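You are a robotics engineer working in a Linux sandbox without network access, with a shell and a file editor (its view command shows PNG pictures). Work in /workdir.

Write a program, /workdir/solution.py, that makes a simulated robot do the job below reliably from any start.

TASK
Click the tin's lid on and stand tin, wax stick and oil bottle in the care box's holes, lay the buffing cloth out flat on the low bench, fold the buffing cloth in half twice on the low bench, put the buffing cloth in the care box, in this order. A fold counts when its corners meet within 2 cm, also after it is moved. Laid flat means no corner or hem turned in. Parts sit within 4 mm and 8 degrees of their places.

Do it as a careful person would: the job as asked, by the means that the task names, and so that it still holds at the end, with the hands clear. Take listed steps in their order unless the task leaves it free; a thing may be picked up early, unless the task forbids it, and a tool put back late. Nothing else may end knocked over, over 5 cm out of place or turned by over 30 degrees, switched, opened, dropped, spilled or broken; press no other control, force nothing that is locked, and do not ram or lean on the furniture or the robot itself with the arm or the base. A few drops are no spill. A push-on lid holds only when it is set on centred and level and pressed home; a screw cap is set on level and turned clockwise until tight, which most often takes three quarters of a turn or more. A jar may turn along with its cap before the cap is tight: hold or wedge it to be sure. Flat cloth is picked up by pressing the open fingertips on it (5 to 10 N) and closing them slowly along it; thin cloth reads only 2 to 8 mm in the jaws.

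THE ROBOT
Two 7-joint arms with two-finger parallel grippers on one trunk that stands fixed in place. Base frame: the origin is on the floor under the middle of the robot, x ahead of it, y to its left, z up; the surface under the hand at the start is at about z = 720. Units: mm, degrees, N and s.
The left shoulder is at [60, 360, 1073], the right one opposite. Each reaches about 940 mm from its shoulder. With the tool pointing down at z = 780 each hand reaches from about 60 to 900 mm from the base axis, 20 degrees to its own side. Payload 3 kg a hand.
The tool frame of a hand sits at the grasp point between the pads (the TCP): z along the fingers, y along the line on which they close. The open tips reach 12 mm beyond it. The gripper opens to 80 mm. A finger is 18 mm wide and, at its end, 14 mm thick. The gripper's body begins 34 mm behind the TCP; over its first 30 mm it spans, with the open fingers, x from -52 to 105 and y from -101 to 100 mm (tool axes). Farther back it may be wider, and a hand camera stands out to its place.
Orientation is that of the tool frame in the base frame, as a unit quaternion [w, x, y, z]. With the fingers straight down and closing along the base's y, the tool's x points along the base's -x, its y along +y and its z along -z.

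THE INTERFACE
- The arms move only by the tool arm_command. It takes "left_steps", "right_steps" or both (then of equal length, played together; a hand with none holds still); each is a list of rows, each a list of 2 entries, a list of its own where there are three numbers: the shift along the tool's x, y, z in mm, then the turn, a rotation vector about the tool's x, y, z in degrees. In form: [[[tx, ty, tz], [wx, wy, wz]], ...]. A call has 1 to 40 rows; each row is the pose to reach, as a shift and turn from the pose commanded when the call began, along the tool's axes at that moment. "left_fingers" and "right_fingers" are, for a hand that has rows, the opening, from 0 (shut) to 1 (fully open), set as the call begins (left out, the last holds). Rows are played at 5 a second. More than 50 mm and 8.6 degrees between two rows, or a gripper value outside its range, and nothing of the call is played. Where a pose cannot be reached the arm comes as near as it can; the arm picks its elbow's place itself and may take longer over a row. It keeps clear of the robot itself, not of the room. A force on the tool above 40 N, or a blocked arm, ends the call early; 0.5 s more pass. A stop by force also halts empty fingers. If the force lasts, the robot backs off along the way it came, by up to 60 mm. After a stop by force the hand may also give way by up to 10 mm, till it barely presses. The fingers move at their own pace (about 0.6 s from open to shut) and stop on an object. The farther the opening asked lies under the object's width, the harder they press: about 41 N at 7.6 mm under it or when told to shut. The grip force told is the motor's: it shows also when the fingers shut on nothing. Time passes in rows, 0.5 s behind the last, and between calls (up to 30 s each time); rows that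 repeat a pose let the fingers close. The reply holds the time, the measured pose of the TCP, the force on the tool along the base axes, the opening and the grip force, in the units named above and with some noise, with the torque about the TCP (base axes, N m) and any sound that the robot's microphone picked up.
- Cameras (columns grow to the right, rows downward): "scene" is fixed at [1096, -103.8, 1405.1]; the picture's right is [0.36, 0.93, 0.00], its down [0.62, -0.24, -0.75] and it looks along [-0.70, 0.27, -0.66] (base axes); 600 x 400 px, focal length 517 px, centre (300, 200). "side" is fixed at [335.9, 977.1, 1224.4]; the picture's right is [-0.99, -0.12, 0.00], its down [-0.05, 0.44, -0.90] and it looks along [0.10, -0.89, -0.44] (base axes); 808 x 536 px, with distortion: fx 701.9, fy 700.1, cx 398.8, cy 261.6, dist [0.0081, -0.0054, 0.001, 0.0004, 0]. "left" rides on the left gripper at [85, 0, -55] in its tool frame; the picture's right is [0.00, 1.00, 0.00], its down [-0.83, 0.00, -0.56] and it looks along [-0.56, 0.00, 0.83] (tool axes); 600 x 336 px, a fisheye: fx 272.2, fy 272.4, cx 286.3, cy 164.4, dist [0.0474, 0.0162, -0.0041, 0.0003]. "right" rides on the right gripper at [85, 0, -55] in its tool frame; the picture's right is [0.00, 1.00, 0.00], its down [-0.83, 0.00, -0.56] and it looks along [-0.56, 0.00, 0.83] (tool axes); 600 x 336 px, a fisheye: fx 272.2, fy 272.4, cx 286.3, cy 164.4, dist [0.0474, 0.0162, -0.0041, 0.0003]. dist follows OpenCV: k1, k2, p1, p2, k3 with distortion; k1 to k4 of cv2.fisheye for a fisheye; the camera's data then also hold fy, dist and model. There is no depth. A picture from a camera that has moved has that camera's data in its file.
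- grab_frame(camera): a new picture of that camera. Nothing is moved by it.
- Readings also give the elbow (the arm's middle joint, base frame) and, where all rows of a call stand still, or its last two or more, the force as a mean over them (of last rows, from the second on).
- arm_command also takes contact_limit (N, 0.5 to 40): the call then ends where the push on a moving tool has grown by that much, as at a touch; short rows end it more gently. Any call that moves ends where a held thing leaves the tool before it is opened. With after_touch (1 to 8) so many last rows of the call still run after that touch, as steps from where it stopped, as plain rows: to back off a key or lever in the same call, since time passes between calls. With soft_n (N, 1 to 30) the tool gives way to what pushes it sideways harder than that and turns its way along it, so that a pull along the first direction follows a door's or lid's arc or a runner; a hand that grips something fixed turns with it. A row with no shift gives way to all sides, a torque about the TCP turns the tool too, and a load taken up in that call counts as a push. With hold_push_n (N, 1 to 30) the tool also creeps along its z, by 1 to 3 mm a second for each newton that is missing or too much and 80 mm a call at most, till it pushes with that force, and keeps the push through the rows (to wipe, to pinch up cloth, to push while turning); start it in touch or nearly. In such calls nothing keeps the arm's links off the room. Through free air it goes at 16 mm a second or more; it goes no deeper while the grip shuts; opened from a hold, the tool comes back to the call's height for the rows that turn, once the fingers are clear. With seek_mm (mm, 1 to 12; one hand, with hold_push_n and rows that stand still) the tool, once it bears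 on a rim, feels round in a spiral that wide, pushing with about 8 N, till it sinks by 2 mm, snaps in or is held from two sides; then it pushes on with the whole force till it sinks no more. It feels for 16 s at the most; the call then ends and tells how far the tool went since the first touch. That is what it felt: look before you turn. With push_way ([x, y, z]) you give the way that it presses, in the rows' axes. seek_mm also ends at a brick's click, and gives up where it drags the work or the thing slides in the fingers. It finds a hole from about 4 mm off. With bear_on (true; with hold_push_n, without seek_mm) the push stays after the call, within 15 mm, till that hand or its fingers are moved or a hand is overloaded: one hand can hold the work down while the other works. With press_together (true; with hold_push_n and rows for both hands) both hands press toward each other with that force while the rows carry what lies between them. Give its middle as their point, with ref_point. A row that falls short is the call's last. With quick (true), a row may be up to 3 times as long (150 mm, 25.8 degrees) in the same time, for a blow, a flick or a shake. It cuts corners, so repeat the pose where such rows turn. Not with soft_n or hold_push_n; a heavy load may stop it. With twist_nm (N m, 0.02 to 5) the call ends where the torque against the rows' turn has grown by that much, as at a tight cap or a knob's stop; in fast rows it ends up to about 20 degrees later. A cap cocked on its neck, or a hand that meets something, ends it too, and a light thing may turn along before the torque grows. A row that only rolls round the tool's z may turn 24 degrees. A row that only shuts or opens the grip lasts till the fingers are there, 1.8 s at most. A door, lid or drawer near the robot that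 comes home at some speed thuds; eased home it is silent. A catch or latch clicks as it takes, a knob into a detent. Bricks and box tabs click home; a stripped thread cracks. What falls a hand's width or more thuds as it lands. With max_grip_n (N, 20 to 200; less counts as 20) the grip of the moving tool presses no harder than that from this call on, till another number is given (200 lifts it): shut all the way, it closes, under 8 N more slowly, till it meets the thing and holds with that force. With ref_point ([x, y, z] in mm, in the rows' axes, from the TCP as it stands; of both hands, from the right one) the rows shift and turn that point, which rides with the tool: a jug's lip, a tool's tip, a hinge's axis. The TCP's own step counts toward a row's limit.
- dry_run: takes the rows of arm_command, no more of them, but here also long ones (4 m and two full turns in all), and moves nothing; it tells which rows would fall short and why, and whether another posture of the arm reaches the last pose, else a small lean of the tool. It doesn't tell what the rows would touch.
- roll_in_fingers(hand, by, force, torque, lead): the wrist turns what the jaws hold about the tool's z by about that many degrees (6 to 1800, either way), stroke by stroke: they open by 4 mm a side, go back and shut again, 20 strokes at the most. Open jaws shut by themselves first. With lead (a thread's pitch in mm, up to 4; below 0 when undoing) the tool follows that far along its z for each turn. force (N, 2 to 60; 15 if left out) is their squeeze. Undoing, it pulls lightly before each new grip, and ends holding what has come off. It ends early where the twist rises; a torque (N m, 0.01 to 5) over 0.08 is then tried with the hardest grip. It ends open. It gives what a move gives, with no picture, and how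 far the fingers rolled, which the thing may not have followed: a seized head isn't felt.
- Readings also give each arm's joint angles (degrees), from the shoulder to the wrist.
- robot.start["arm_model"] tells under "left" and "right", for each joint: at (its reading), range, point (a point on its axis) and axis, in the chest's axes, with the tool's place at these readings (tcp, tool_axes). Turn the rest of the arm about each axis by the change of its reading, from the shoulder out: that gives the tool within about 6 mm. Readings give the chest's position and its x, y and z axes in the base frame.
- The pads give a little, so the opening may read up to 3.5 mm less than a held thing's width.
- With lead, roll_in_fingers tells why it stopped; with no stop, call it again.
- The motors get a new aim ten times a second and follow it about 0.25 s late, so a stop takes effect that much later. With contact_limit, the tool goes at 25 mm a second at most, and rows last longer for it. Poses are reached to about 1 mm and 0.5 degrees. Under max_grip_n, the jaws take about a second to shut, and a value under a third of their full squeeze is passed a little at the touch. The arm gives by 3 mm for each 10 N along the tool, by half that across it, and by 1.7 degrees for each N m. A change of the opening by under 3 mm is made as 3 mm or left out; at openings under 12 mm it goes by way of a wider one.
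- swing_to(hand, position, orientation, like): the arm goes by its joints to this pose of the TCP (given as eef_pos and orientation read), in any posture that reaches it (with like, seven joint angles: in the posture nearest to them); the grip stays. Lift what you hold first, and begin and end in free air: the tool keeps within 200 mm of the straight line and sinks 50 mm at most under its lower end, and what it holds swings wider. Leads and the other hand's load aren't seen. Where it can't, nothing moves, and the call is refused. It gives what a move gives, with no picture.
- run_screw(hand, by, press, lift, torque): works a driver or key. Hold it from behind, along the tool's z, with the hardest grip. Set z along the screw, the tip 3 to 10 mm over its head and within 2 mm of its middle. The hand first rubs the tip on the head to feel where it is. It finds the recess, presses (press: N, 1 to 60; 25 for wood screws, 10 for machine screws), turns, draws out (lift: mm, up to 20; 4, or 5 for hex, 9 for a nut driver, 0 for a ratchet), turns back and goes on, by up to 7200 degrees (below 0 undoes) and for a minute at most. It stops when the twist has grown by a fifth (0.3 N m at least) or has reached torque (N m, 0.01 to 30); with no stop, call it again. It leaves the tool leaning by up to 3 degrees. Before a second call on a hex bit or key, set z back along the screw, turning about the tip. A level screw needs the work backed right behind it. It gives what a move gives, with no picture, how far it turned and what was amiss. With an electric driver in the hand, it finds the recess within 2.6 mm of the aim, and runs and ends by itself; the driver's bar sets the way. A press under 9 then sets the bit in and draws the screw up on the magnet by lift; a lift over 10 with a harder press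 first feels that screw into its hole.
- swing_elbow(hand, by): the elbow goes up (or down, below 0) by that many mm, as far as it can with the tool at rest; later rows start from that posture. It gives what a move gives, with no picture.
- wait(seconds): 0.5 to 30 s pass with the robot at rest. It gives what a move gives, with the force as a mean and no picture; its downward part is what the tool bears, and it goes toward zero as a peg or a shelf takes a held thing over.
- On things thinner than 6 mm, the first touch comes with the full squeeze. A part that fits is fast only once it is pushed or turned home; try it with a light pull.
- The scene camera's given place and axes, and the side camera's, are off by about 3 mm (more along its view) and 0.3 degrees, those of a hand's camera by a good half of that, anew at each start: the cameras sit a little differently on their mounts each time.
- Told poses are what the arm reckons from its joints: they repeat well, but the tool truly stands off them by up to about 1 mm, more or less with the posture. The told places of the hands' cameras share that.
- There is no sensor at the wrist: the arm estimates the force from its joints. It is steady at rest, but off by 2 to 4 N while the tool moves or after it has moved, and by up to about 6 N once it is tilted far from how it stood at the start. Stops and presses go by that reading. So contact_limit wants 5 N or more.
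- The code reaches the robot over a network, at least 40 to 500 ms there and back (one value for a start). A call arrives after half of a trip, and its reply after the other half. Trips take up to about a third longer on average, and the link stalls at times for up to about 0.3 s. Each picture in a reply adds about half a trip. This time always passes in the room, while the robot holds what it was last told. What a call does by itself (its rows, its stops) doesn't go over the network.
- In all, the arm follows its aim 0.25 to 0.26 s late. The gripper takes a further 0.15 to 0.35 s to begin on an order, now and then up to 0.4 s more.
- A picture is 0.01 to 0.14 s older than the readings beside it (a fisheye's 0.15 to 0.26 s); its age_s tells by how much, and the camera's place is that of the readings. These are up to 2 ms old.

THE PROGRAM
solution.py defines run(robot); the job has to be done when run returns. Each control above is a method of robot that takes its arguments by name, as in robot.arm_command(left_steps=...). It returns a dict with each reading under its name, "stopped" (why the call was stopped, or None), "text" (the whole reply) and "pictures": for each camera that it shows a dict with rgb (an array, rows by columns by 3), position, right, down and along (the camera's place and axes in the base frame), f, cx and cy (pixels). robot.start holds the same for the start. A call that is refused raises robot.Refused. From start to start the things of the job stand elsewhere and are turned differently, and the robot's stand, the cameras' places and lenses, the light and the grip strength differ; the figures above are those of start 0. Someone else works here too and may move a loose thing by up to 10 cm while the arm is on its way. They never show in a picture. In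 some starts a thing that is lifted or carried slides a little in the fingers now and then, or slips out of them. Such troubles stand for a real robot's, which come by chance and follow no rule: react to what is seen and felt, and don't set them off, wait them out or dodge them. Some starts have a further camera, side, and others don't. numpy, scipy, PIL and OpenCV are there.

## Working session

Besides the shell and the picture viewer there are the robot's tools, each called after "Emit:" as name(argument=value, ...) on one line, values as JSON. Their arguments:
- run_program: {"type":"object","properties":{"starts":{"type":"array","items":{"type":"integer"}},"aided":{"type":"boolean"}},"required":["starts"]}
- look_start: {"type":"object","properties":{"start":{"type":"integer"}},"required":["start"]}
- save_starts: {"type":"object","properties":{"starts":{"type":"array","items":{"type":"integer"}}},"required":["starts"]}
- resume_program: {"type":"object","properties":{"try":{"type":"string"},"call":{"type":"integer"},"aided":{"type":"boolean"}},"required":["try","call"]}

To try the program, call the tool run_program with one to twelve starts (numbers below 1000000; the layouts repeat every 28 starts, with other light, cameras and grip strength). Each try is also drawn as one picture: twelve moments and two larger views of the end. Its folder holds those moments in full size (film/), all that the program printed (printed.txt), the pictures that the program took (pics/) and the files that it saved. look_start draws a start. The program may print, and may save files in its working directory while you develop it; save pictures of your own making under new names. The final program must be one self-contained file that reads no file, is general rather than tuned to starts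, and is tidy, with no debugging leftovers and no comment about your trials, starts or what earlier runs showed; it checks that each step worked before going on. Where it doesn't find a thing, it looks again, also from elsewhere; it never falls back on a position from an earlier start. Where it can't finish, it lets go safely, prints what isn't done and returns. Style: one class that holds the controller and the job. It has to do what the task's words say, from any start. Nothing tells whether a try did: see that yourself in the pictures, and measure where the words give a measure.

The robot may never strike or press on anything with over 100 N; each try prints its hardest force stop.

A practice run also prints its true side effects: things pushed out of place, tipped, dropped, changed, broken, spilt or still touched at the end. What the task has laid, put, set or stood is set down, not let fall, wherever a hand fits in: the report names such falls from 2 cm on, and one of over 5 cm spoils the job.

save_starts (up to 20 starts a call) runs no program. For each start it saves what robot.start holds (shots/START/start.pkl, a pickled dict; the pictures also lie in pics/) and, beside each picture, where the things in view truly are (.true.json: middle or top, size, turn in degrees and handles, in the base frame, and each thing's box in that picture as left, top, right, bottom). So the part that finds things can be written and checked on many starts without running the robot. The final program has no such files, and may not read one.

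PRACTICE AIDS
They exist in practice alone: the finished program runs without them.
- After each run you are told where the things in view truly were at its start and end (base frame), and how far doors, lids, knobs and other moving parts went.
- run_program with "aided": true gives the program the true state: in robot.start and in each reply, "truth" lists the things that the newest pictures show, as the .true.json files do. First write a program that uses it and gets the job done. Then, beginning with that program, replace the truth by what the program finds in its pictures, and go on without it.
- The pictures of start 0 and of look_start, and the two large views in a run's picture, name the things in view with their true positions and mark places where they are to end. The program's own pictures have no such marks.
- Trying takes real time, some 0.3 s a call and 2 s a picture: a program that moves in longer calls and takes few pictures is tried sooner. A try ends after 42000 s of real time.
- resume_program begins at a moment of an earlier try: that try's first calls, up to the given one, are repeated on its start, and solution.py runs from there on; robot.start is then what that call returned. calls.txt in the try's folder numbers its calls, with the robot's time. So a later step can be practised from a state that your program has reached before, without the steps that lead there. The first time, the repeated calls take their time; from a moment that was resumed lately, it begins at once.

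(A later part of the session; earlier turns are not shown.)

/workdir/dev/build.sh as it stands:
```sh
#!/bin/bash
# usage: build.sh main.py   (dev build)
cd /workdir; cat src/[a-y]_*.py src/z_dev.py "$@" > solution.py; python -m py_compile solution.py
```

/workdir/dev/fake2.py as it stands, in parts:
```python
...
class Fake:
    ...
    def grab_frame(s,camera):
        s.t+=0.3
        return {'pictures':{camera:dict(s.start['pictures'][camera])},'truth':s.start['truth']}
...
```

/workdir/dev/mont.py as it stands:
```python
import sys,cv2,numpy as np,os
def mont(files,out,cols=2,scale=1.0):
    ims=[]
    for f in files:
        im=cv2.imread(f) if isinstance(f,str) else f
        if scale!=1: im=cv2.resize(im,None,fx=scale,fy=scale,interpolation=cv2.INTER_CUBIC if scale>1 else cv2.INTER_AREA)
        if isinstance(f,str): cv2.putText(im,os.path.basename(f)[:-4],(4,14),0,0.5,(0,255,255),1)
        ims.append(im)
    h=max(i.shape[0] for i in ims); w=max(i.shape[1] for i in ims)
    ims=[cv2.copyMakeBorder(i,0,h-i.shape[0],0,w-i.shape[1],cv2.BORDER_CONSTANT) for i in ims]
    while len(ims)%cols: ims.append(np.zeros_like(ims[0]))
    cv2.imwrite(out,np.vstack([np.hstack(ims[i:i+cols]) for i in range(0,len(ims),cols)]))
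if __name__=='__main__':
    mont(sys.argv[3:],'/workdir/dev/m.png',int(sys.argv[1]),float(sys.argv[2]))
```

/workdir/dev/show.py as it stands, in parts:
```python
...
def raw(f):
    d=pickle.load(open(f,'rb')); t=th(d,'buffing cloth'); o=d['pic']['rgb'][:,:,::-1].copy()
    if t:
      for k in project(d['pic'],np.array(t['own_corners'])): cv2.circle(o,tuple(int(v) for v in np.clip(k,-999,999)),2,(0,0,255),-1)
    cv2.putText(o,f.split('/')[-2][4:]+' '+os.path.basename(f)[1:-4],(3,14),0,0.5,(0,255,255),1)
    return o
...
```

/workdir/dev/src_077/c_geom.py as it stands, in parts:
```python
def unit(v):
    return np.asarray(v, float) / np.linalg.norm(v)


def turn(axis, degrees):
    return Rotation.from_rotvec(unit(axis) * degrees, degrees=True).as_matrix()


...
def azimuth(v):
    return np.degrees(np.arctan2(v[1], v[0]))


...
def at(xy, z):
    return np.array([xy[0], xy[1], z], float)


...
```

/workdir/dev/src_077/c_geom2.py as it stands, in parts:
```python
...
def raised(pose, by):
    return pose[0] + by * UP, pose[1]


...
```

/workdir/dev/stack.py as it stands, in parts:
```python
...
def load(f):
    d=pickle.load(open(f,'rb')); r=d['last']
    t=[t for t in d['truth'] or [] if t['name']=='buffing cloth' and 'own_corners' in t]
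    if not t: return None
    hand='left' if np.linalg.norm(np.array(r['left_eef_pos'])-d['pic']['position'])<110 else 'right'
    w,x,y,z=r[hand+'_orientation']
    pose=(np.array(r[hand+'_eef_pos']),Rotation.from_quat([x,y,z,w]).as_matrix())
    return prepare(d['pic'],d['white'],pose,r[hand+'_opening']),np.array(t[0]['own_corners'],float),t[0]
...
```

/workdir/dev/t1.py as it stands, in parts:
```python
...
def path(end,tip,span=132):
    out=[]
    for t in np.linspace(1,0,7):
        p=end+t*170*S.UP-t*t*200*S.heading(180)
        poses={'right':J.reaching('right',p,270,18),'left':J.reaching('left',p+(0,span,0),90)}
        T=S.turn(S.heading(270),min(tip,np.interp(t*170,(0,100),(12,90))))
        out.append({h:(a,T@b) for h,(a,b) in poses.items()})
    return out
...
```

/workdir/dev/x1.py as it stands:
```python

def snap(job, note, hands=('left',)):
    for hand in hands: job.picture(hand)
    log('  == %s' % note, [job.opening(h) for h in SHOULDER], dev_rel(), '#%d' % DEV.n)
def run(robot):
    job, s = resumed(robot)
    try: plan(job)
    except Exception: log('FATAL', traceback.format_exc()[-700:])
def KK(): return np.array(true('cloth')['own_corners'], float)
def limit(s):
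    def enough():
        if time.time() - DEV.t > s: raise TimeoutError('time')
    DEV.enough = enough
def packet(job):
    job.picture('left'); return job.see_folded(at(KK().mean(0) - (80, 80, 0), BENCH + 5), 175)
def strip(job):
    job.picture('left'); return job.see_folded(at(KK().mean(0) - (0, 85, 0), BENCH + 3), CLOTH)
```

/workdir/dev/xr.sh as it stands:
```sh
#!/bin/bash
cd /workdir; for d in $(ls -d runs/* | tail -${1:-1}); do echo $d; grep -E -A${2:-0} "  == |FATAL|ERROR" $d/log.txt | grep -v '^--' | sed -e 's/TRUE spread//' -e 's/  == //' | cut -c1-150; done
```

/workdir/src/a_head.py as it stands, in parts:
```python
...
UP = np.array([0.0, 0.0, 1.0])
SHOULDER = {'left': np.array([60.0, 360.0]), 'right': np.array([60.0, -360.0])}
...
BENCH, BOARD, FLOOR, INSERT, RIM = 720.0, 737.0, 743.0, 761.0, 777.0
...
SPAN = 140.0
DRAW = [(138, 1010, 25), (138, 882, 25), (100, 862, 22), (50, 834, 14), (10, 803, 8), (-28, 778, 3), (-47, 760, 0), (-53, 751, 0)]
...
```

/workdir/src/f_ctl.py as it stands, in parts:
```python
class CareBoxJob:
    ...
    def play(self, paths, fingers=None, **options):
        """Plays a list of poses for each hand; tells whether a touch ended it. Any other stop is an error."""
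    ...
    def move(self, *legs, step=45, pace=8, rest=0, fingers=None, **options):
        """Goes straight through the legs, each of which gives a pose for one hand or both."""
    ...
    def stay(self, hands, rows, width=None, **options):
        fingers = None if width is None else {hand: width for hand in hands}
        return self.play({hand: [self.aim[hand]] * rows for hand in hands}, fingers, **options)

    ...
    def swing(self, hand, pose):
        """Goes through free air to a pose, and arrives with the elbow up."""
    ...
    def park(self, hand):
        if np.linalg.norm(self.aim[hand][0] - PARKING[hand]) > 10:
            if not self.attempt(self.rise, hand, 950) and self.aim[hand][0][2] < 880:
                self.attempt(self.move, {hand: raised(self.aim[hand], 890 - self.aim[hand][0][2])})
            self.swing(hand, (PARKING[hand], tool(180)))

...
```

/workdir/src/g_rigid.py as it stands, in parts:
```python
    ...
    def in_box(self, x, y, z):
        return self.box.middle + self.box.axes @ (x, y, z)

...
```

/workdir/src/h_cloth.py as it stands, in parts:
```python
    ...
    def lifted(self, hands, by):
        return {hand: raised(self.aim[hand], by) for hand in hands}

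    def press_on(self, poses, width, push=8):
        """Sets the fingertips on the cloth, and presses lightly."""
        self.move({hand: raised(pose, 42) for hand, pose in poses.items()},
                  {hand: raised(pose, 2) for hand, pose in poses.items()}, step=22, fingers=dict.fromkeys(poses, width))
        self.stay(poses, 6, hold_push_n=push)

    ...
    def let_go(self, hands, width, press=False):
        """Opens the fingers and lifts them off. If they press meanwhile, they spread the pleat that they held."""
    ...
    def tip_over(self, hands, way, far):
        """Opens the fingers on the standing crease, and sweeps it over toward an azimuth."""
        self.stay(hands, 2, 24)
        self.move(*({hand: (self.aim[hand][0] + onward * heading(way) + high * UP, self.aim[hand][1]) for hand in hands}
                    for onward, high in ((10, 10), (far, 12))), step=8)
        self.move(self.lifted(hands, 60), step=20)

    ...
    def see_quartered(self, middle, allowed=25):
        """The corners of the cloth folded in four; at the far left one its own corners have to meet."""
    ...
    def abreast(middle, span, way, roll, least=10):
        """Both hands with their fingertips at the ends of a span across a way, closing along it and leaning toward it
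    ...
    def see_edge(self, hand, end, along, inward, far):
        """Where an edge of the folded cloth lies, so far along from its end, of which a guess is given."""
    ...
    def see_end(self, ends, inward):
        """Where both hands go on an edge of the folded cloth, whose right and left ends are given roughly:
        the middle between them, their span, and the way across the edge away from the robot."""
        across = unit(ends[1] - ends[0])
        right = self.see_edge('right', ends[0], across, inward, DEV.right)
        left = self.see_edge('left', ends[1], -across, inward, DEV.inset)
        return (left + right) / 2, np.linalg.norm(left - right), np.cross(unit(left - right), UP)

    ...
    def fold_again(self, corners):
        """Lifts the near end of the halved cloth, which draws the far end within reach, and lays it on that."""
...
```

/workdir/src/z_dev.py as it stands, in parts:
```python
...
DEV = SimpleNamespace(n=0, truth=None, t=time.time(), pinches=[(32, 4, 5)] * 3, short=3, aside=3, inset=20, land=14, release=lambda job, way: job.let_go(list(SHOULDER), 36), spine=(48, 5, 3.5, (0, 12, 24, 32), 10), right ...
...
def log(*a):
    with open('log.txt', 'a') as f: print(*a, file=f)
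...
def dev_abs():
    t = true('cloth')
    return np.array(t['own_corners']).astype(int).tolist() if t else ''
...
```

View /workdir/dev/m.png

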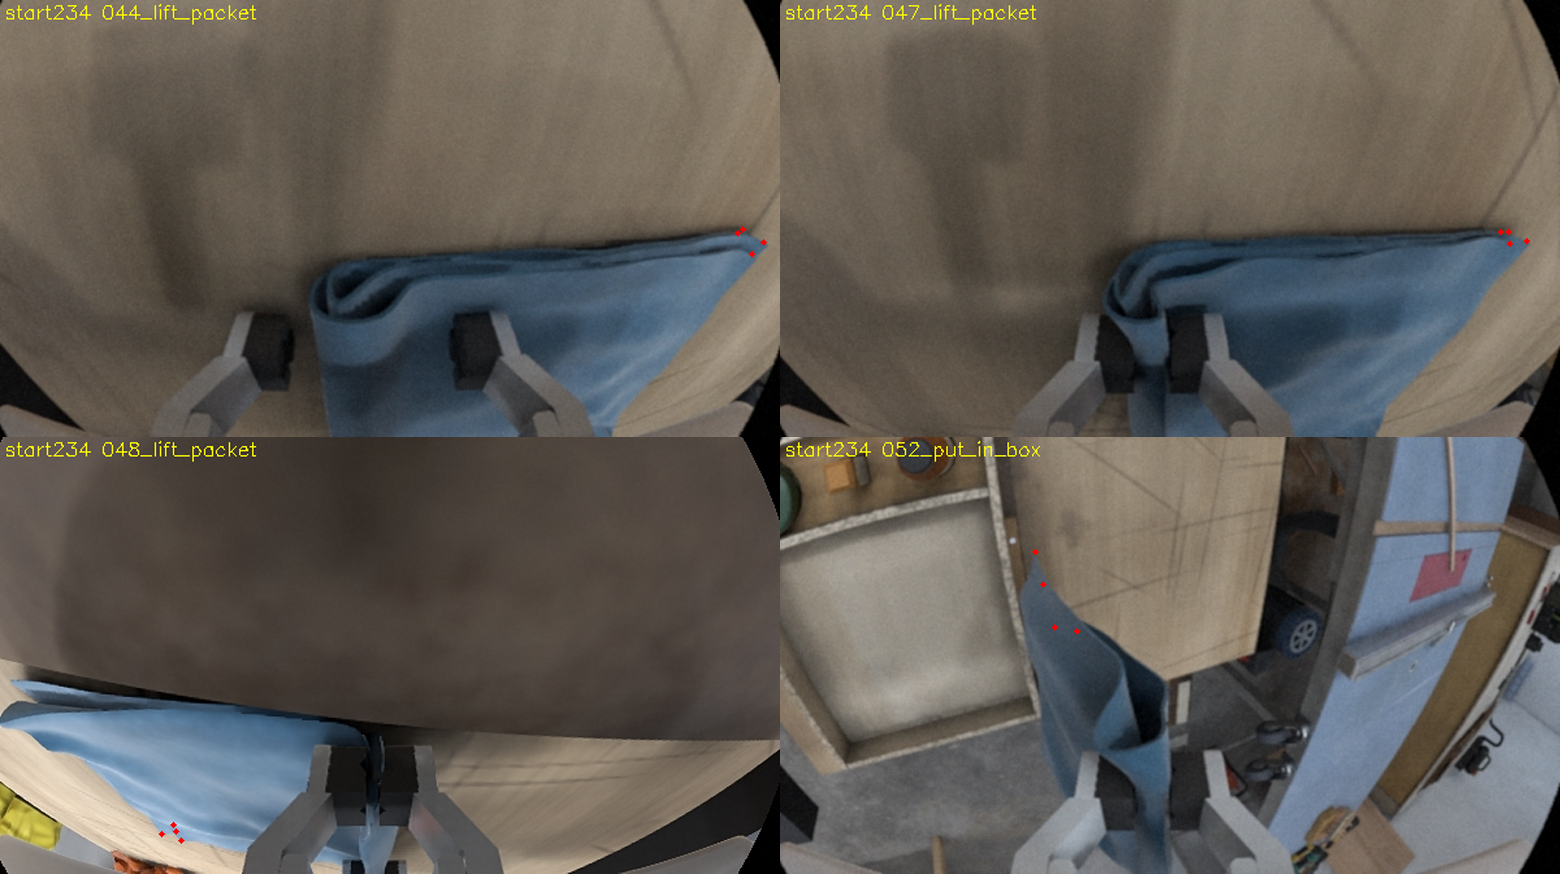

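```bash
cd /workdir; wc -l runs/082*/calls.txt; sed -n '222,232p' runs/082*/calls.txt | cut -c1-120; grep -E "^  #3[2-9] " runs/082*/log.txt | cut -c1-100; sed -n 1,60p src/d_see.py
```

```text
243 runs/082_start234/calls.txt
222 362.7 s grab_frame
223 366.3 s swing_to
224 368.3 s arm_command
225 368.4 s grab_frame
226 370.6 s swing_to
227 373.6 s swing_to
228 377.6 s arm_command
229 377.7 s grab_frame
230 377.8 s grab_frame
231 379.5 s arm_command
232 381.3 s arm_command
  #32 picture left overlook 
  #33 l t=366.3 rt=176 n=1 swing at [489. 129. 961.] err [-0.   0.4  0.4] 0.3 F [-0.  2.  0.] op 80.
  #34 l t=368.3 rt=179 n=7  at [580. 254. 832.] err [-0.1 -1.1 -1. ] 0.3 F [ 1.  2. -0.] op 80.0 J [
  #35 picture left overlook 
  #36 l t=370.6 rt=184 n=1 swing at [443. 365. 938.] err [ 0.3 -0.3  0. ] 0.2 F [0. 1. 2.] op 80.0 J
  #37 r t=373.6 rt=189 n=1 swing at [475.  75. 898.] err [0.  0.  0.6] 0.3 F [ 0. -0.  0.] op 36.5 J
  #38 l t=377.6 rt=195 n=6  at [435. 264. 828.] err [-0.9  0.4  0.2] 0.2 F [-1.  2.  2.] op 70.1 J [
  #38 r t=377.6 rt=195 n=6  at [452. 123. 828.] err [ 0.2  0.7 -0.1] 0.4 F [ 1. -1.  1.] op 70.4 J [
  #39 picture right see_edge 


def tint(rgb):
    """log(red / green) and log(blue / green) of each pixel."""
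    logs = np.log(cv2.GaussianBlur(rgb.astype(np.float32), (0, 0), 0.6) + 6)
    return logs[..., [0, 2]] - logs[..., 1:2]


def bench_tint(picture):
    """The tint of the bench's wood in this camera: the commonest warm one among the light pixels on the bench."""
    pixels = project(picture, grid((350, -300), (900, 700), BENCH, 8))
    tints, light = sample(tint(picture['rgb']), pixels), sample(picture['rgb'], pixels).mean(2)
    seen = (light > 0) & (pixels[..., 1] < 220)
    tints = tints[seen & (light >= np.median(light[seen]))]
    warm = tints[tints[:, 0] - tints[:, 1] >= np.median(tints[:, 0] - tints[:, 1])]
    return np.median(warm, 0)


def prepare(picture, white, pose, opening, load=None):
    """The picture with its tints, and with a mask of the pixels that the hand and its load do not cover."""
    clear = np.zeros(picture['rgb'].shape[:2], np.float32)
    clear[2:-25, 2:-2] = 1
    covers = [[(x, side * (opening / 2 + y), z) for x in (-10, 10)
               for y, z in ((0, 12), (13, 12), (0, -8), (28, -22), (28, -34), (12, -34))] for side in (-1, 1)]
    for points in covers + ([outside(load.name, load)] if load else []):
        hull = cv2.convexHull(project(picture, np.array(points) @ pose[1].T + pose[0]).round().astype(np.int32))
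        cv2.fillConvexPoly(clear, hull, 0)
        cv2.polylines(clear, [hull], True, 0, 13)
    return dict(picture, clear=clear, tint=tint(picture['rgb']) - white)


def evidence(picture, colour):
    """From -1 (no) to 1 (yes) for each pixel: has it this colour? Greys are common, so they count for less."""
    if colour not in picture:
        u, v = picture['tint'][..., 0], picture['tint'][..., 1]
        if colour in ('grey', 'mirror'):
            doubt = np.clip(-0.5 * (u + 0.025), -0.012, 0.012) if colour == 'grey' else 0
            margin = np.minimum(0.24 - np.hypot(u + 0.07, v - 0.07), doubt)
        else:
            hue, tolerance, least = COLOURS[colour]
            saturation = np.hypot(u, v)
            off = np.abs(wrap(np.degrees(np.arctan2(v, u)) - hue))
            margin = np.minimum(saturation - least, np.radians(tolerance - off) * saturation)
        picture[colour] = (np.clip(margin / 0.04, -1, 1) * picture['clear']).astype(np.float32)
    return picture[colour]


@lru_cache(maxsize=None)
def surface(name, step):
    """Points on a thing, about its middle, with their normals (as long as their areas) and colours."""
    points, normals, colours = [], [], []
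    r0, z0 = 0, 0
    for r1, z1, colour in PROFILES[name]:
        rings = int(np.ceil(np.hypot(r1 - r0, z1 - z0) / step))
        for t in (np.arange(rings) + 0.5) / rings:
            r, z = r0 + t * (r1 - r0), z0 + t * (z1 - z0)
            count = 4 * int(np.ceil(r * 1.8 / step))
            for k in np.arange(count) + 0.5:
                if name == 'stick':
                    side, along = divmod(4 * k / count, 1)
```

```bash
cd /workdir && cat > dev/x2.py <<'E'

def slanted(job, middle, span, way, roll, tau, least=10):
    poses = job.abreast(middle, span, way, roll, least); pivot = poses['left'][0]; R = turn(way, -tau)
    return {h: (pivot + R @ (p - pivot), R @ a) for h, (p, a) in poses.items()}
def scene(job, note):
    from PIL import Image
    r = job.robot.grab_frame(camera='scene'); DEV.n += 1
    pickle.dump({'pic': r['pictures']['scene'], 'truth': r.get('truth')}, open(f'p{DEV.n:03d}_scene.pkl', 'wb'))
def right_alone(job, c, W=48, roll=3.5, drift=(0, 10, 20, 26), inset=8):
    ends = c[:2]; middle, way = ends.mean(0), np.cross(unit(ends[1] - ends[0]), UP); across = np.cross(UP, way)
    job.park('left')
    pose = lambda p, roll: {'right': job.abreast(p + SPAN / 2 * across, SPAN, way, roll)['right']}
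    job.swing('right', raised(pose(ends[0] + 40 * way, 0)['right'], 160))
    job.move(pose(ends[0] + 20 * way + 15 * across + 90 * UP, 0), rest=2, fingers={'right': 70})
    edge = job.see_edge('right', ends[0], across, way, inset)
    p = edge + (W / 2 - 5) * way
    job.press_on(pose(p - UP, roll), W)
    job.play({'right': [(job.aim['right'][0] + d * way, job.aim['right'][1]) for d in drift]}, {'right': 0}, hold_push_n=8)
    job.move(job.lifted(['right'], 9), rest=2, fingers={'right': 0})
    snap(job, 'corner', ('right',))
    return p, way
def hang(job, p, way, tau=45):
    across = np.cross(UP, way)
    def pose(q, t):
        a = job.abreast(q + SPAN / 2 * across, SPAN, way, 0, 10)['right'][1]
        return {'right': (q, turn(way, -t) @ a)}
    job.move(pose(p + 45 * way + 15 * across + 50 * UP, 5), pose(p + 80 * way + 40 * across + 170 * UP, 20), pose(p + 90 * way + 30 * across + 300 * UP, tau), step=25)
    way = job.box.axes[:, 0]
    poses = slanted(job, job.in_box(150, -42, 950), SPAN, way, 0, tau)
    job.move({'right': (at(job.aim['right'][0], 1100), job.aim['right'][1])}, {'right': (at(poses['right'][0], 1100), poses['right'][1])}, {'right': poses['right']}, step=30)
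    job.swing('right', poses['right'])
    job.stay(['right'], 5)
    return poses
E
cat > dev/plan.py <<'E'
def plan(job):
    c = packet(job); p, way = right_alone(job, c); poses = hang(job, p, way)
    snap(job, 'hung', ('right',)); scene(job, 'hung'); log('  == grip at', job.aim['right'][0].round(), dev_abs())
    L, A = poses['left']
    job.swing('left', (L - 150 * A[:, 2], A)); job.stay(['left'], 2, 80)
    snap(job, 'behind')
    job.move({'left': (L - 70 * A[:, 2], A)}, rest=2); snap(job, 'near'); scene(job, 'near')
    job.move({'left': (L, A)}, step=20, rest=2); snap(job, 'astride')
    job.stay(['left'], 3, 0); snap(job, 'clamped'); scene(job, 'clamped')
    way = job.box.axes[:, 0]
    job.move(slanted(job, job.in_box(150, -42, 950), SPAN, way, 0, 22), job.abreast(job.in_box(150, -42, 950), SPAN, way, 5, 12), step=20, rest=2)
    snap(job, 'level'); scene(job, 'level')
    job.move(*[job.abreast(job.in_box(x, -42, z), SPAN, way, min(roll, 12), 15) for x, z, roll in DRAW[1:]], step=20, rest=1)
    snap(job, 'down')
    job.tip_over(SHOULDER, azimuth(-way), 20)
    job.move(job.lifted(SHOULDER, 110)); job.park('right')
    job.see_quartered(job.in_box(0, -39, FLOOR + 6), 40)
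E
dev/build.sh dev/known.py dev/x1.py dev/x2.py dev/plan.py
```

```text
(no output)
```

Emit:
resume_program(try="082_start234", call=225, aided=true)

```text
start 234: the program ran to its end; ended at 386 s after 13 calls; force stops 0; side effects: care cloth is still touched; picture: runs/083_start234/film.png
truly, at the start (base frame, mm): polish tin middle [349.0, 40.0, 754.0], turned -90.0 degrees; wax stick middle [495.0, 38.0, 768.0], turned -82.0 degrees; oil bottle middle [550.0, 38.0, 783.0], turned -90.0 degrees; polish lid middle [438.0, 38.0, 743.0], turned -90.0 degrees; buffing cloth middle [452.0, 263.0, 739.0], its own corners [[443.0, 410.0, 727.0], [459.0, 253.0, 721.0], [439.0, 156.0, 721.0], [382.0, 284.0, 721.0]], 25% lying open; low bench top [583.0, 240.0, 720.0], turned -90.0 degrees; care box top [450.0, -219.0, 743.0], turned -90.0 degrees; care box middle [450.0, -180.0, 757.0], turned -90.0 degrees; care kit board middle [450.0, -130.0, 735.0], turned -90.0 degrees
truly, at the end (base frame, mm): polish tin middle [385.0, -66.0, 760.0], turned -108.0 degrees; wax stick middle [461.0, -65.0, 774.0], turned -90.0 degrees; oil bottle middle [521.0, -65.0, 789.0], turned -90.0 degrees; polish lid middle [385.0, -66.0, 775.0], turned -109.0 degrees; buffing cloth middle [512.0, 186.0, 791.0], its own corners [[553.0, 254.0, 725.0], [551.0, 247.0, 728.0], [543.0, 253.0, 721.0], [540.0, 255.0, 723.0]], 11% lying open; low bench top [583.0, 240.0, 720.0], turned -90.0 degrees; care box top [450.0, -219.0, 743.0], turned -90.0 degrees; care kit board middle [450.0, -130.0, 735.0], turned -90.0 degrees; care box middle [450.0, -180.0, 757.0], turned -90.0 degrees
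truly, parts that move: first castor wheel turns from 0 (shut) to 360 (open) degrees: -0 at the start, -0 to -0 on the way, -0 at the end
```

```bash
cd /workdir && dev/xr.sh | cut -c1-190
```

```text
runs/083_start234
folded 175 [180. 180. 174. 179.] stray 3  10 / 12 [[0, 0, 10], [-4, -6, 10], [-8, -2, 1], [-10, 1, 3]] top 740
corner [80.0, 3.8]  12 / 14 [[0, 0, 9], [-5, -7, 11], [-8, 0, 1], [-11, 3, 4]] top 748 #12
FATAL 5 * way + 15 * across + 50 * UP, 5), pose(p + 80 * way + 40 * across + 170 * UP, 20), pose(p + 90 * way + 30 * across + 300 * UP, tau), step=25)
```

```bash
cd /workdir && d=$(ls -d runs/* | tail -1); grep -E "^  #(8|9|1[0-9]) " $d/log.txt | cut -c1-330
```

```text
  #8 r t=378.6 rt=216 n=5  at [439. 114. 737.] err [ 1.2 -0.6 -0.5] 0.2 F [-0. -1. -0.] op 48.3 J [60, 42, -7, 116, 34, 15, -73]  
  #9 r t=380.4 rt=228 n=6 hold_p at [439. 114. 736.] err [ 1.3 -0.4 -2.2] 0.5 F [-2. -3.  7.] op 48.6 J [60, 42, -7, 115, 34, 16, -73]  
  #10 r t=382.6 rt=246 n=4 hold_p at [465. 118. 735.] err [-0.4  1.  -0.2] 0.4 F [-2. -1.  6.] op 4.8 J [59, 44, -7, 111, 32, 18, -74]  
  #11 r t=383.7 rt=255 n=3  at [464. 118. 742.] err [-0.3 -0.3 -2.6] 0.3 F [ 1. -0.  1.] op 3.8 J [59, 43, -8, 112, 32, 18, -73]  
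  #12 picture right snap 
  #13 r t=386.3 rt=275 n=14  at [514. 164. 904.] err [ -11.1    7.5 -121.2] 23.6 F [ 1. -2. -1.] op 3.8 J [70, 43, -25, 83, 9, 65, -50]  {'right hand out of reach, approached as far as the arm can': 'row 9 (row 9: the arm would meet the other arm; short by 13.0 mm and 3.0 degrees)'}
```

```bash
cd /workdir && sed -i "s/^    job.park('left')/    job.rise('left', 950); job.swing('left', (at((470, 620), 1100), tool(150)))/; s/pose(p + 80 \* way + 40 \* across + 170 \* UP, 20), pose(p + 90 \* way + 30 \* across + 300 \* UP, tau)/pose(p + 70 * way + 10 * across + 170 * UP, 20), pose(p + 70 * way - 50 * across + 300 * UP, tau)/" dev/x2.py && dev/build.sh dev/known.py dev/x1.py dev/x2.py dev/plan.py
```

```text
(no output)
```

Emit:
resume_program(try="082_start234", call=225, aided=true)

```text
start 234: the program ran to its end; ended at 413 s after 33 calls; force stops 0; side effects: care cloth is still touched; picture: runs/084_start234/film.png
truly, at the start (base frame, mm): polish tin middle [349.0, 40.0, 754.0], turned -90.0 degrees; wax stick middle [495.0, 38.0, 768.0], turned -82.0 degrees; oil bottle middle [550.0, 38.0, 783.0], turned -90.0 degrees; polish lid middle [438.0, 38.0, 743.0], turned -90.0 degrees; buffing cloth middle [452.0, 263.0, 739.0], its own corners [[443.0, 410.0, 727.0], [459.0, 253.0, 721.0], [439.0, 156.0, 721.0], [382.0, 284.0, 721.0]], 25% lying open; low bench top [583.0, 240.0, 720.0], turned -90.0 degrees; care box top [450.0, -219.0, 743.0], turned -90.0 degrees; care box middle [450.0, -180.0, 757.0], turned -90.0 degrees; care kit board middle [450.0, -130.0, 735.0], turned -90.0 degrees
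truly, at the end (base frame, mm): polish tin middle [385.0, -66.0, 760.0], turned -108.0 degrees; wax stick middle [461.0, -65.0, 774.0], turned -90.0 degrees; oil bottle middle [521.0, -65.0, 789.0], turned -90.0 degrees; polish lid middle [385.0, -66.0, 775.0], turned -109.0 degrees; buffing cloth middle [598.0, -238.0, 803.0], its own corners [[629.0, -263.0, 722.0], [605.0, -126.0, 759.0], [603.0, -136.0, 721.0], [620.0, -239.0, 724.0]], 9% lying open; low bench top [583.0, 240.0, 720.0], turned -90.0 degrees; care box top [450.0, -219.0, 743.0], turned -90.0 degrees; care box middle [450.0, -180.0, 757.0], turned -90.0 degrees; care kit board middle [450.0, -130.0, 735.0], turned -90.0 degrees
```

```bash
cd /workdir && dev/xr.sh | cut -c1-190; d=$(ls -d runs/* | tail -1); grep -E "^  #(1[3-9]|[2-9][0-9]) [lr] " $d/log.txt | cut -c1-250
```

```text
runs/084_start234
folded 175 [181. 180. 172. 178.] stray 4  10 / 12 [[0, 0, 10], [-4, -6, 10], [-8, -2, 1], [-10, 1, 3]] top 740
corner [80.0, 7.0]  12 / 14 [[0, 0, 9], [-4, -7, 11], [-8, 0, 1], [-11, 3, 4]] top 752 #12
hung [80.0, 6.7]  45 / 47 [[0, 0, 108], [-1, 45, 121], [-29, 14, 99], [-15, 14, 102]] top 1067 #17
grip at [ 600. -253. 1063.] [[611, -278, 828], [610, -233, 841], [582, -264, 819], [596, -264, 822]]
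behind [80.0, 6.7]  46 / 48 [[0, 0, 108], [-1, 46, 121], [-29, 14, 99], [-15, 14, 102]] top 1067 #21
near [80.0, 6.7]  45 / 47 [[0, 0, 108], [-2, 45, 121], [-29, 14, 99], [-15, 14, 101]] top 1067 #23
astride [80.0, 6.7]  45 / 48 [[0, 0, 108], [-1, 45, 121], [-29, 13, 99], [-15, 13, 101]] top 1067 #26
clamped [2.6, 6.7]  49 / 51 [[0, 0, 108], [-1, 49, 122], [-31, 20, 99], [-15, 14, 101]] top 1067 #28
level [2.6, 6.7]  122 / 146 [[0, 0, 10], [2, 122, 91], [-10, 112, 55], [-16, 21, 12]] top 971 #31
FATAL 
  #13 r t=389.8 rt=85 n=13  at [ 514.   73. 1025.] err [0.7 0.  0.4] 0.2 F [ 2. -2. -1.] op 6.7 J [76, 36, -34, 80, -8, 91, -51]  
  #14 r t=393.8 rt=108 n=17  at [ 601. -254. 1062.] err [ 1.2 -0.8 -0.6] 0.3 F [ 2. -2.  0.] op 6.7 J [68, 12, -49, 111, -25, 74, -62]  
  #15 r t=395.5 rt=117 n=1 swing at [ 600. -253. 1063.] err [-0.3  0.2  0.8] 0.2 F [ 2. -2. -1.] op 6.7 J [37, 8, -16, 111, -31, 76, -58]  
  #16 r t=397.1 rt=124 n=5  at [ 600. -253. 1063.] err [ 0.1 -0.1 -0.3] 0.0 F [ 2. -2. -1.] op 6.7 J [37, 8, -16, 111, -31, 76, -58]  
  #19 l t=399.4 rt=138 n=1 swing at [ 600.  -48. 1068.] err [-0.2 -0.7  0.2] 0.3 F [ 0. -0.  1.] op 80.0 J [4, 16, 29, 110, 48, 42, -92]  
  #20 l t=400.4 rt=143 n=2  at [ 599.  -46. 1068.] err [-0.2  1.2 -0.2] 0.2 F [ 0. -1.  1.] op 80.0 J [4, 16, 29, 110, 48, 42, -92]  
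  #22 l t=401.9 rt=151 n=4  at [ 600. -103. 1012.] err [0.2 0.4 0.1] 0.4 F [ 1. -2.  2.] op 80.0 J [10, 26, 30, 105, 47, 33, -92]  
  #25 l t=404.7 rt=164 n=6  at [ 599. -153.  963.] err [-0.7  0.2  0.7] 0.4 F [ 1. -2.  1.] op 80.0 J [-1, 43, 49, 101, 18, 21, -74]  
  #27 l t=406.8 rt=175 n=3  at [ 599. -153.  962.] err [-0.8  0.2  0.5] 0.4 F [ 1. -1.  2.] op 2.6 J [-1, 43, 49, 101, 18, 21, -74]  
  #30 l t=409.7 rt=196 n=9  at [ 599. -152.  962.] err [0.2 0.4 0.3] 0.4 F [-0.  2.  0.] op 2.6 J [33, 40, 16, 78, -16, 60, -38]  
  #30 r t=409.7 rt=196 n=9  at [ 599. -296.  961.] err [-0.3 -0.6 -0.5] 0.4 F [1. 0. 1.] op 6.7 J [23, 6, -18, 131, 21, 40, -101]  
  #33 l t=412.8 rt=218 n=20  at [ 588. -153.  908.] err [190.7   0.5 145.4] 10.6 F [-1. -1.  2.] op 2.6 J [35, 40, 13, 87, -21, 48, -32]  {'left hand out of reach, approached as far as the arm can': 'row 4 (row 4: the arm would meet the other arm; sh
  #33 r t=412.8 rt=218 n=20  at [ 585. -296.  894.] err [188.2  -0.2 130.9] 11.9 F [1. 1. 1.] op 6.7 J [-34, 13, 40, 140, 18, 18, -105]  {'left hand out of reach, approached as far as the arm can': 'row 4 (row 4: the arm would meet the other arm; sho
```

```bash
cd /workdir && d=$(ls -d runs/* | tail -1); cat > dev/sv.py <<'E'
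import sys,pickle; sys.path.insert(0,'/workdir/dev')
import numpy as np,cv2
from show import raw
from mont import mont
ims=[]
for f in sys.argv[2:]:
    if 'scene' in f:
        d=pickle.load(open(f,'rb')); p=d['pic']; t=[t for t in d['truth'] if t['name']=='buffing cloth' and 'centre' in t][0]
        def pr(X):
            c=(np.array(X)-p['position'])@np.array([p['right'],p['down'],p['along']]).T
            return np.array([p['cx']+p['f']*c[0]/c[2],p['cy']+p['f']*c[1]/c[2]])
        u,v=pr(t['centre']); M=np.array([[1.8,0,300-1.8*u],[0,1.8,190-1.8*v]])
        ims.append(cv2.warpAffine(p['rgb'][:,:,::-1],M,(600,336)))
    else: ims.append(raw(f))
mont(ims,'/workdir/dev/m.png',int(sys.argv[1]),0.9)
E
python dev/sv.py 3 $d/p012* $d/p017* $d/p018* $d/p021* $d/p023* $d/p024* $d/p026* $d/p028* $d/p031*
```

```text
(no output)
```

View /workdir/dev/m.png

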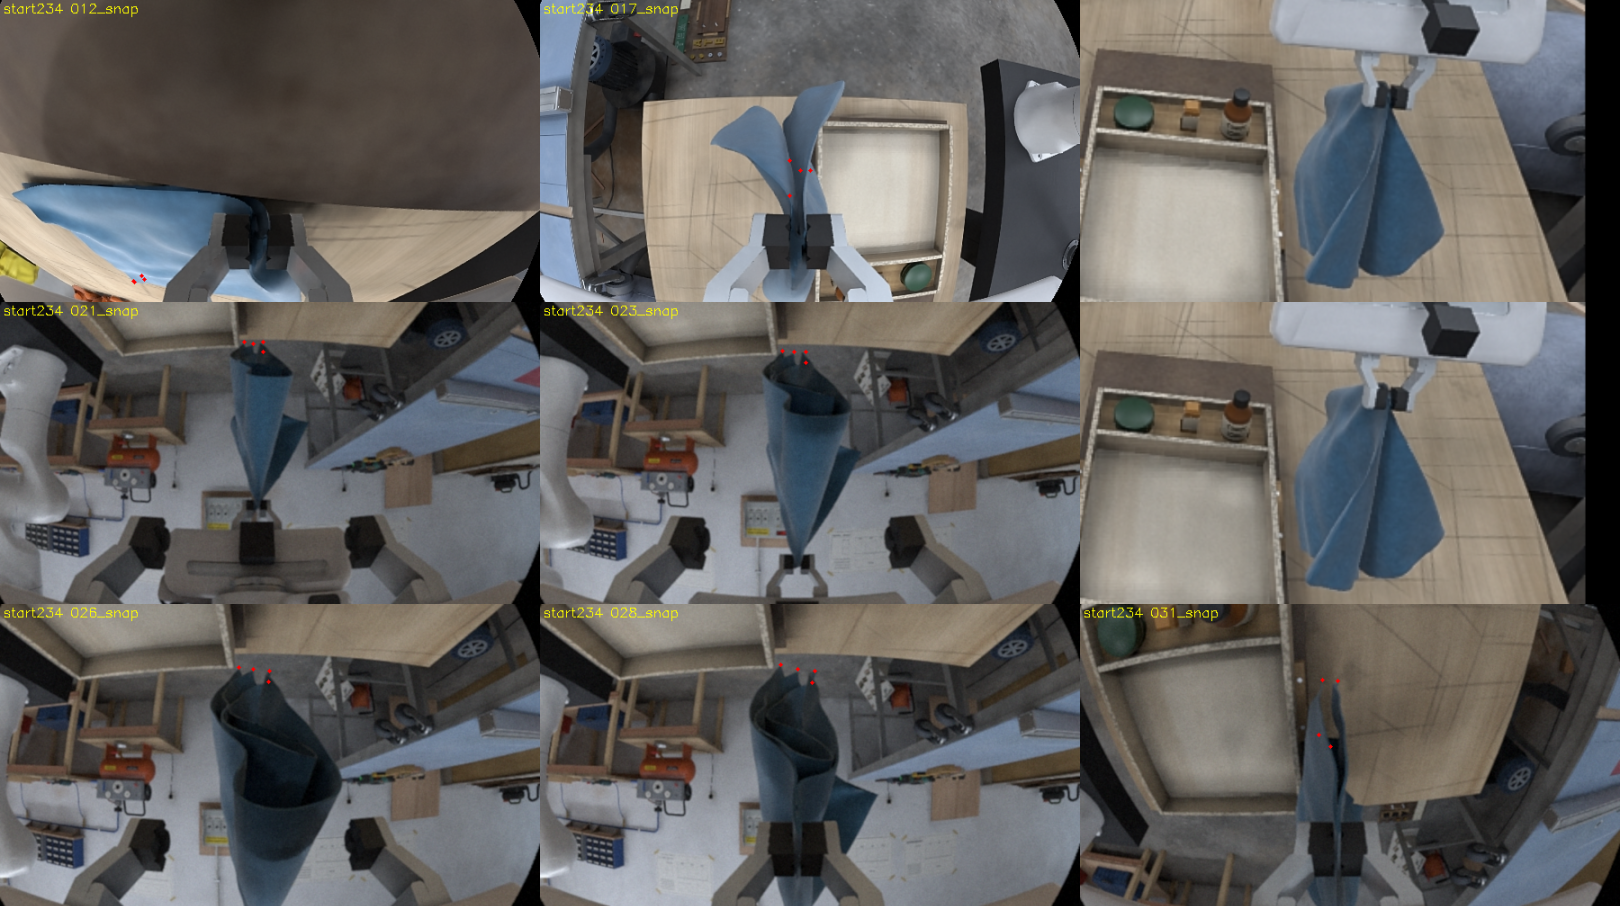

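```bash
cd /workdir
cat >> dev/x2.py <<'E'
def far_end(job, c, W=32, beside=4, roll=7, push=8):
    ends = c[[3, 2]]; middle, way = ends.mean(0), np.cross(unit(ends[1] - ends[0]), UP)
    if np.linalg.norm(job.aim['right'][0] - middle) > 200:
        job.swing('left', raised(job.abreast(middle - 50 * way, SPAN + 200, way, 0)['left'], 200))
        job.swing('right', raised(job.abreast(middle - 50 * way, SPAN + 100, way, 0)['right'], 160))
    job.move(job.abreast(middle - 25 * way + 90 * UP, SPAN, way, 0), rest=2, fingers=dict.fromkeys(SHOULDER, 70))
    edge, span, way = job.see_end(ends, -way)
    point = at(edge - (W / 2 - beside) * way, BENCH + 5)
    job.press_on(job.abreast(point, span, way, -roll), W, push)
    snap(job, 'pressed', ('left', 'right'))
    job.stay(SHOULDER, 2, 0, hold_push_n=push)
    job.move(job.lifted(SHOULDER, 18), step=9, fingers=dict.fromkeys(SHOULDER, 0))
    snap(job, 'grip', ('left', 'right'))
    job.move(job.abreast(point - 15 * way + 30 * UP, span, way, 0), job.abreast(point - 50 * way + 65 * UP, span, way, 0), step=20, rest=2)
    snap(job, 'lifted', ('left', 'right'))
    return point, span, way
def carry_in(job, point, span, way):
    job.move(job.abreast(point - 90 * way + 150 * UP, span, way, 0), job.abreast(point - 100 * way + 290 * UP, span, way, 0, 15), step=25)
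    way = job.box.axes[:, 0]
    job.move(job.abreast(job.in_box(-20, -42, 1015), span, way, -8, 15), step=30, rest=1)
    snap(job, 'hanging')
    job.move(*(job.abreast(job.in_box(x, -42, z), span, way, roll, 15) for x, z, roll in
               ((-72, 960, -15), (-75, 905, -15), (-55, 880, -13), (-20, 850, -10), (20, 805, -5), (48, 768, 0), (57, 752, 0))), step=20, rest=1)
    snap(job, 'down')
    job.let_go(list(SHOULDER), 30)
    job.move(job.lifted(SHOULDER, 110)); job.park('right')
    job.see_quartered(job.in_box(0, -39, FLOOR + 6), 40)
E
cat > dev/plan.py <<'E'
def plan(job):
    DEV.short = 15
    c = job.fold_again(strip(job)); carry_in(job, *far_end(job, c))
E
dev/build.sh dev/known.py dev/x1.py dev/x2.py dev/plan.py
```

```text
(no output)
```

Emit:
resume_program(try="072_start234", call=190, aided=true)

```text
start 234: the program ran to its end; ended at 407 s after 65 calls; force stops 0; side effects: none; picture: runs/085_start234/film.png
truly, at the start (base frame, mm): polish tin middle [349.0, 40.0, 754.0], turned -90.0 degrees; wax stick middle [495.0, 38.0, 768.0], turned -82.0 degrees; oil bottle middle [550.0, 38.0, 783.0], turned -90.0 degrees; polish lid middle [438.0, 38.0, 743.0], turned -90.0 degrees; buffing cloth middle [452.0, 263.0, 739.0], its own corners [[443.0, 410.0, 727.0], [459.0, 253.0, 721.0], [439.0, 156.0, 721.0], [382.0, 284.0, 721.0]], 25% lying open; low bench top [583.0, 240.0, 720.0], turned -90.0 degrees; care box top [450.0, -219.0, 743.0], turned -90.0 degrees; care box middle [450.0, -180.0, 757.0], turned -90.0 degrees; care kit board middle [450.0, -130.0, 735.0], turned -90.0 degrees
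truly, at the end (base frame, mm): polish tin middle [385.0, -66.0, 760.0], turned -108.0 degrees; wax stick middle [461.0, -65.0, 774.0], turned -90.0 degrees; oil bottle middle [522.0, -64.0, 789.0], turned -90.0 degrees; polish lid middle [385.0, -66.0, 775.0], turned -109.0 degrees; buffing cloth middle [440.0, -217.0, 751.0], its own corners [[527.0, -134.0, 748.0], [531.0, -140.0, 755.0], [412.0, -279.0, 744.0], [525.0, -133.0, 746.0]], 24% lying open; low bench top [583.0, 240.0, 720.0], turned -90.0 degrees; care box top [450.0, -219.0, 743.0], turned -90.0 degrees; care box middle [450.0, -180.0, 757.0], turned -90.0 degrees; care kit board middle [450.0, -130.0, 735.0], turned -90.0 degrees
truly, parts that move: first castor wheel turns from 0 (shut) to 360 (open) degrees: -0 at the start, -0 to -0 on the way, -0 at the end
```

```bash
cd /workdir && dev/xr.sh | cut -c1-190; d=$(ls -d runs/* | tail -1); grep -E "^  #(3[6-9]|[4-9][0-9]) [lr] " $d/log.txt | cut -c1-230
```

```text
runs/085_start234
folded 350.0 [173. 351. 173. 363.] stray 4 TRUE open 0.51 top 733 sides [6, 355, 8, 353] diag [355, 353] z [2, 1, 1, 8]
grip 32 [2.6, 1.9]  343 / 344 [[0, 0, 25], [-1, -6, 21], [342, -5, 1], [339, -2, 8]] top 751
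left behind -1.00  293 / 299 [[0, 0, 63], [-1, -6, 59], [292, -5, 1], [289, -2, 8]] top 789
drawn [365. 203. 929.] [576. 287. 723.] [[366, 294, 933], [365, 288, 929], [575, 289, 721], [573, 292, 728]]
drawn [365. 203. 940.] [567. 288. 723.] [[366, 293, 944], [364, 287, 941], [568, 289, 721], [565, 292, 728]]
over  15 / 22 [[0, 0, 18], [0, -7, 15], [14, -1, 1], [12, 2, 1]] top 746
folded 175.0 [177. 176. 174. 171.] stray 4  9 / 12 [[0, 0, 10], [-4, -8, 11], [0, -2, 1], [-2, 1, 5]] top 736
spread 6.1
pressed [31.7, 31.7]  9 / 13 [[0, 0, 10], [-4, -7, 12], [0, -1, 1], [-2, 2, 5]] top 735 #44
grip [3.2, 3.2]  19 / 48 [[0, 0, 33], [2, -8, 45], [17, 3, 1], [0, 1, 27]] top 765 #48
lifted [3.2, 2.9]  68 / 111 [[0, 0, 79], [1, -9, 91], [65, -21, 1], [0, 0, 73]] top 811 #51
hanging [3.2, 3.2]  166 / 233 [[0, 0, 304], [1, -9, 316], [30, -163, 143], [0, 0, 298]] top 1036 #54
down [3.2, 3.2]  177 / 177 [[0, 0, 42], [-1, -8, 54], [-97, -147, 24], [0, 1, 36]] top 774 #56
folded 175.0 [179. 159. 167. 172.] stray 8  185 / 185 [[0, 0, 28], [4, -6, 35], [-115, -145, 24], [-2, 1, 26]] top 767
spread 13.1
  #36 l t=370.2 rt=197 n=1 swing at [504. 368. 938.] err [-0.7 -0.5  0.1] 0.2 F [0. 0. 1.] op 80.0 J [-2, -5, 0, 147, 0, 38, -83]  
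  #37 r t=371.9 rt=200 n=1 swing at [548.  80. 897.] err [-0.7  0.1 -0.4] 0.5 F [1. 0. 1.] op 35.8 J [45, 28, -4, 107, 16, 40, -69]  
  #38 l t=374.2 rt=204 n=6  at [545. 273. 828.] err [ 0.4  0.1 -0.4] 0.4 F [0. 2. 1.] op 70.1 J [-7, 18, 16, 138, -12, 25, -63]  
  #38 r t=374.2 rt=204 n=6  at [566. 133. 828.] err [ 0.2 -0.2  0.6] 0.4 F [-0. -0.  1.] op 70.1 J [45, 43, -2, 94, 16, 39, -67]  
  #41 l t=376.0 rt=211 n=5  at [562. 274. 739.] err [0.4 0.5 0.5] 0.2 F [-0.  0.  0.] op 32.0 J [-6, 34, 13, 127, -13, 26, -64]  
  #41 r t=376.0 rt=211 n=5  at [584. 128. 739.] err [-0.4  0.7  0.6] 0.5 F [-0. -0.  1.] op 32.0 J [41, 58, 0, 80, 18, 44, -71]  
  #42 l t=378.1 rt=225 n=6 hold_p at [562. 274. 736.] err [ 0.3  0.8 -3.2] 0.3 F [-0.  0.  8.] op 31.7 J [-5, 35, 13, 127, -13, 26, -63]  
  #42 r t=378.1 rt=225 n=6 hold_p at [584. 129. 737.] err [-0.2  1.7 -1.8] 0.7 F [-1. -2.  8.] op 31.7 J [42, 58, 0, 80, 18, 44, -71]  
  #45 l t=379.8 rt=239 n=2 hold_p at [562. 273. 742.] err [ 0.3 -1.4  5.9] 0.3 F [-1. -2. 10.] op 3.5 J [-6, 34, 13, 127, -13, 27, -64]  
  #45 r t=379.8 rt=239 n=2 hold_p at [584. 130. 741.] err [0.2 1.4 4.5] 0.5 F [-1. -0. 11.] op 4.8 J [41, 58, 0, 80, 18, 44, -71]  
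  #46 l t=380.8 rt=246 n=2  at [561. 273. 756.] err [-0.5  0.5 -3.9] 0.1 F [ 0. -1. -1.] op 3.2 J [-6, 32, 14, 128, -12, 28, -64]  
  #46 r t=380.8 rt=246 n=2  at [584. 129. 753.] err [-0.6 -1.3 -6.3] 0.4 F [0. 1. 0.] op 3.2 J [41, 56, 0, 81, 18, 45, -70]  
  #49 l t=383.0 rt=265 n=7  at [510. 266. 802.] err [-0.6  0.1 -0.2] 0.2 F [ 0. -2.  2.] op 3.2 J [-4, 18, 14, 144, -14, 19, -59]  
  #49 r t=383.0 rt=265 n=7  at [533. 119. 802.] err [-0.6  0.   0.4] 0.4 F [0. 3. 1.] op 2.9 J [46, 41, -1, 102, 17, 32, -68]  
  #52 l t=385.9 rt=287 n=10  at [ 461.  258. 1027.] err [ 0.  -0.   0.3] 0.3 F [ 0. -2.  0.] op 3.2 J [-4, -21, 18, 147, 8, 54, -73]  
  #52 r t=385.9 rt=287 n=10  at [ 485.  110. 1027.] err [ 0.8 -0.3  0.2] 0.2 F [ 1.  1. -0.] op 3.2 J [47, 13, -2, 111, 17, 48, -64]  
  #53 l t=389.5 rt=309 n=15  at [ 433. -150. 1027.] err [ 1.8 -0.2 -0.1] 0.5 F [-1. -1.  0.] op 3.2 J [18, 24, 40, 98, -9, 68, -30]  
  #53 r t=389.5 rt=309 n=15  at [ 432. -300. 1026.] err [ 0.4 -1.  -0.5] 0.4 F [1. 2. 0.] op 3.2 J [26, -25, -23, 149, 8, 61, -88]  
  #55 l t=395.0 rt=344 n=20  at [ 508. -150.  765.] err [1.6 0.1 1.1] 0.3 F [-2. -3.  5.] op 3.2 J [29, 51, 22, 93, -26, 41, -26]  
  #55 r t=395.0 rt=344 n=20  at [ 508. -299.  765.] err [ 0.8 -0.3  1.3] 0.4 F [-2.  0.  7.] op 3.2 J [0, 24, 8, 142, 43, 17, -125]  
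  #57 l t=397.6 rt=361 n=2  at [ 508. -150.  766.] err [ 1.4 -0.3  1.5] 0.3 F [-1.  0.  1.] op 30.4 J [29, 51, 22, 93, -26, 41, -26]  
  #57 r t=397.6 rt=361 n=2  at [ 508. -299.  766.] err [ 0.9 -0.1  2.1] 0.3 F [ 1. -1.  1.] op 30.1 J [0, 24, 8, 142, 43, 18, -124]  
  #58 l t=399.0 rt=369 n=4  at [ 508. -149.  834.] err [-0.2  1.2 -1.7] 0.0 F [ 0.  1. -1.] op 30.4 J [27, 43, 25, 96, -24, 46, -27]  
  #58 r t=399.0 rt=369 n=4  at [ 507. -299.  834.] err [-1.1 -0.1 -2.2] 0.2 F [-0.  0.  0.] op 30.1 J [2, 12, 4, 145, 35, 26, -115]  
  #59 l t=400.1 rt=370 n=3  at [ 508. -149.  943.] err [ 0.2  0.6 -0.6] 0.2 F [-0.  1.  1.] op 30.4 J [24, 33, 29, 95, -18, 57, -30]  
  #59 r t=400.1 rt=370 n=3  at [ 507. -299.  944.] err [0.  0.3 0.1] 0.3 F [-1. -0.  1.] op 30.1 J [2, -5, 2, 146, 24, 41, -104]  
  #60 r t=401.1 rt=372 n=2  at [ 507. -299.  949.] err [ 0.1  0.5 -0.6] 0.3 F [ 0. -0.  1.] op 30.1 J [2, -5, 2, 145, 23, 42, -104]  
  #61 r t=403.5 rt=375 n=1 swing at [ 400. -600. 1100.] err [-0.2 -0.1 -0.2] 0.1 F [ 1. -1.  1.] op 30.1 J [-33, -24, -2, 139, -1, 65, -34]  
  #62 l t=405.1 rt=377 n=5  at [ 450. -206.  982.] err [-0.4  0.7 -0. ] 0.3 F [1. 2. 1.] op 80.0 J [39, 40, 27, 75, -24, 82, -22]  
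  #64 l t=407.1 rt=381 n=6  at [ 532. -151.  863.] err [ 0.6 -0.2  0.3] 0.4 F [ 1.  2. -1.] op 80.0 J [36, 51, 21, 72, -28, 76, -27]  
```

```bash
cd /workdir && d=$(ls -d runs/* | tail -1); cat > dev/zoom.py <<'E'
import sys; sys.path.insert(0,'/workdir/dev')
from show import raw
from mont import mont
import cv2
ims=[]
for f in sys.argv[2:]:
    o=cv2.resize(raw(f)[150:330,170:410],None,fx=2.2,fy=2.2,interpolation=cv2.INTER_CUBIC); cv2.putText(o,f.split('/')[-2][:3]+' '+f.split('/')[-1][:4],(3,14),0,0.5,(0,255,255),1); ims.append(o)
mont(ims,'/workdir/dev/m.png',int(sys.argv[1]),1)
E
python dev/zoom.py 3 $d/p043* $d/p047* $d/p050* $d/p044* $d/p048* $d/p051*; grep -A1 -E "#(39|40|43|47) picture" $d/log.txt | grep cloth | cut -c1-120; grep " end " $d/log.txt | tail -2 | cut -c1-70
```

```text
     cloth [[569, 295, 730], [565, 287, 731], [569, 293, 721], [567, 296, 725]] top 736.0 open 0.26
     cloth [[569, 295, 730], [565, 287, 731], [569, 293, 721], [567, 296, 725]] top 736.0 open 0.26
     cloth [[569, 294, 730], [565, 287, 732], [569, 293, 721], [567, 296, 725]] top 735.0 open 0.26
     cloth [[558, 291, 753], [561, 283, 765], [576, 294, 721], [558, 292, 747]] top 765.0 open 0.24
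    end [594. 123. 726.] edge [594. 131. 726.] [[569, 295, 730], [565,
    end [566. 294. 726.] edge [572. 275. 726.] [[569, 295, 730], [565,
```

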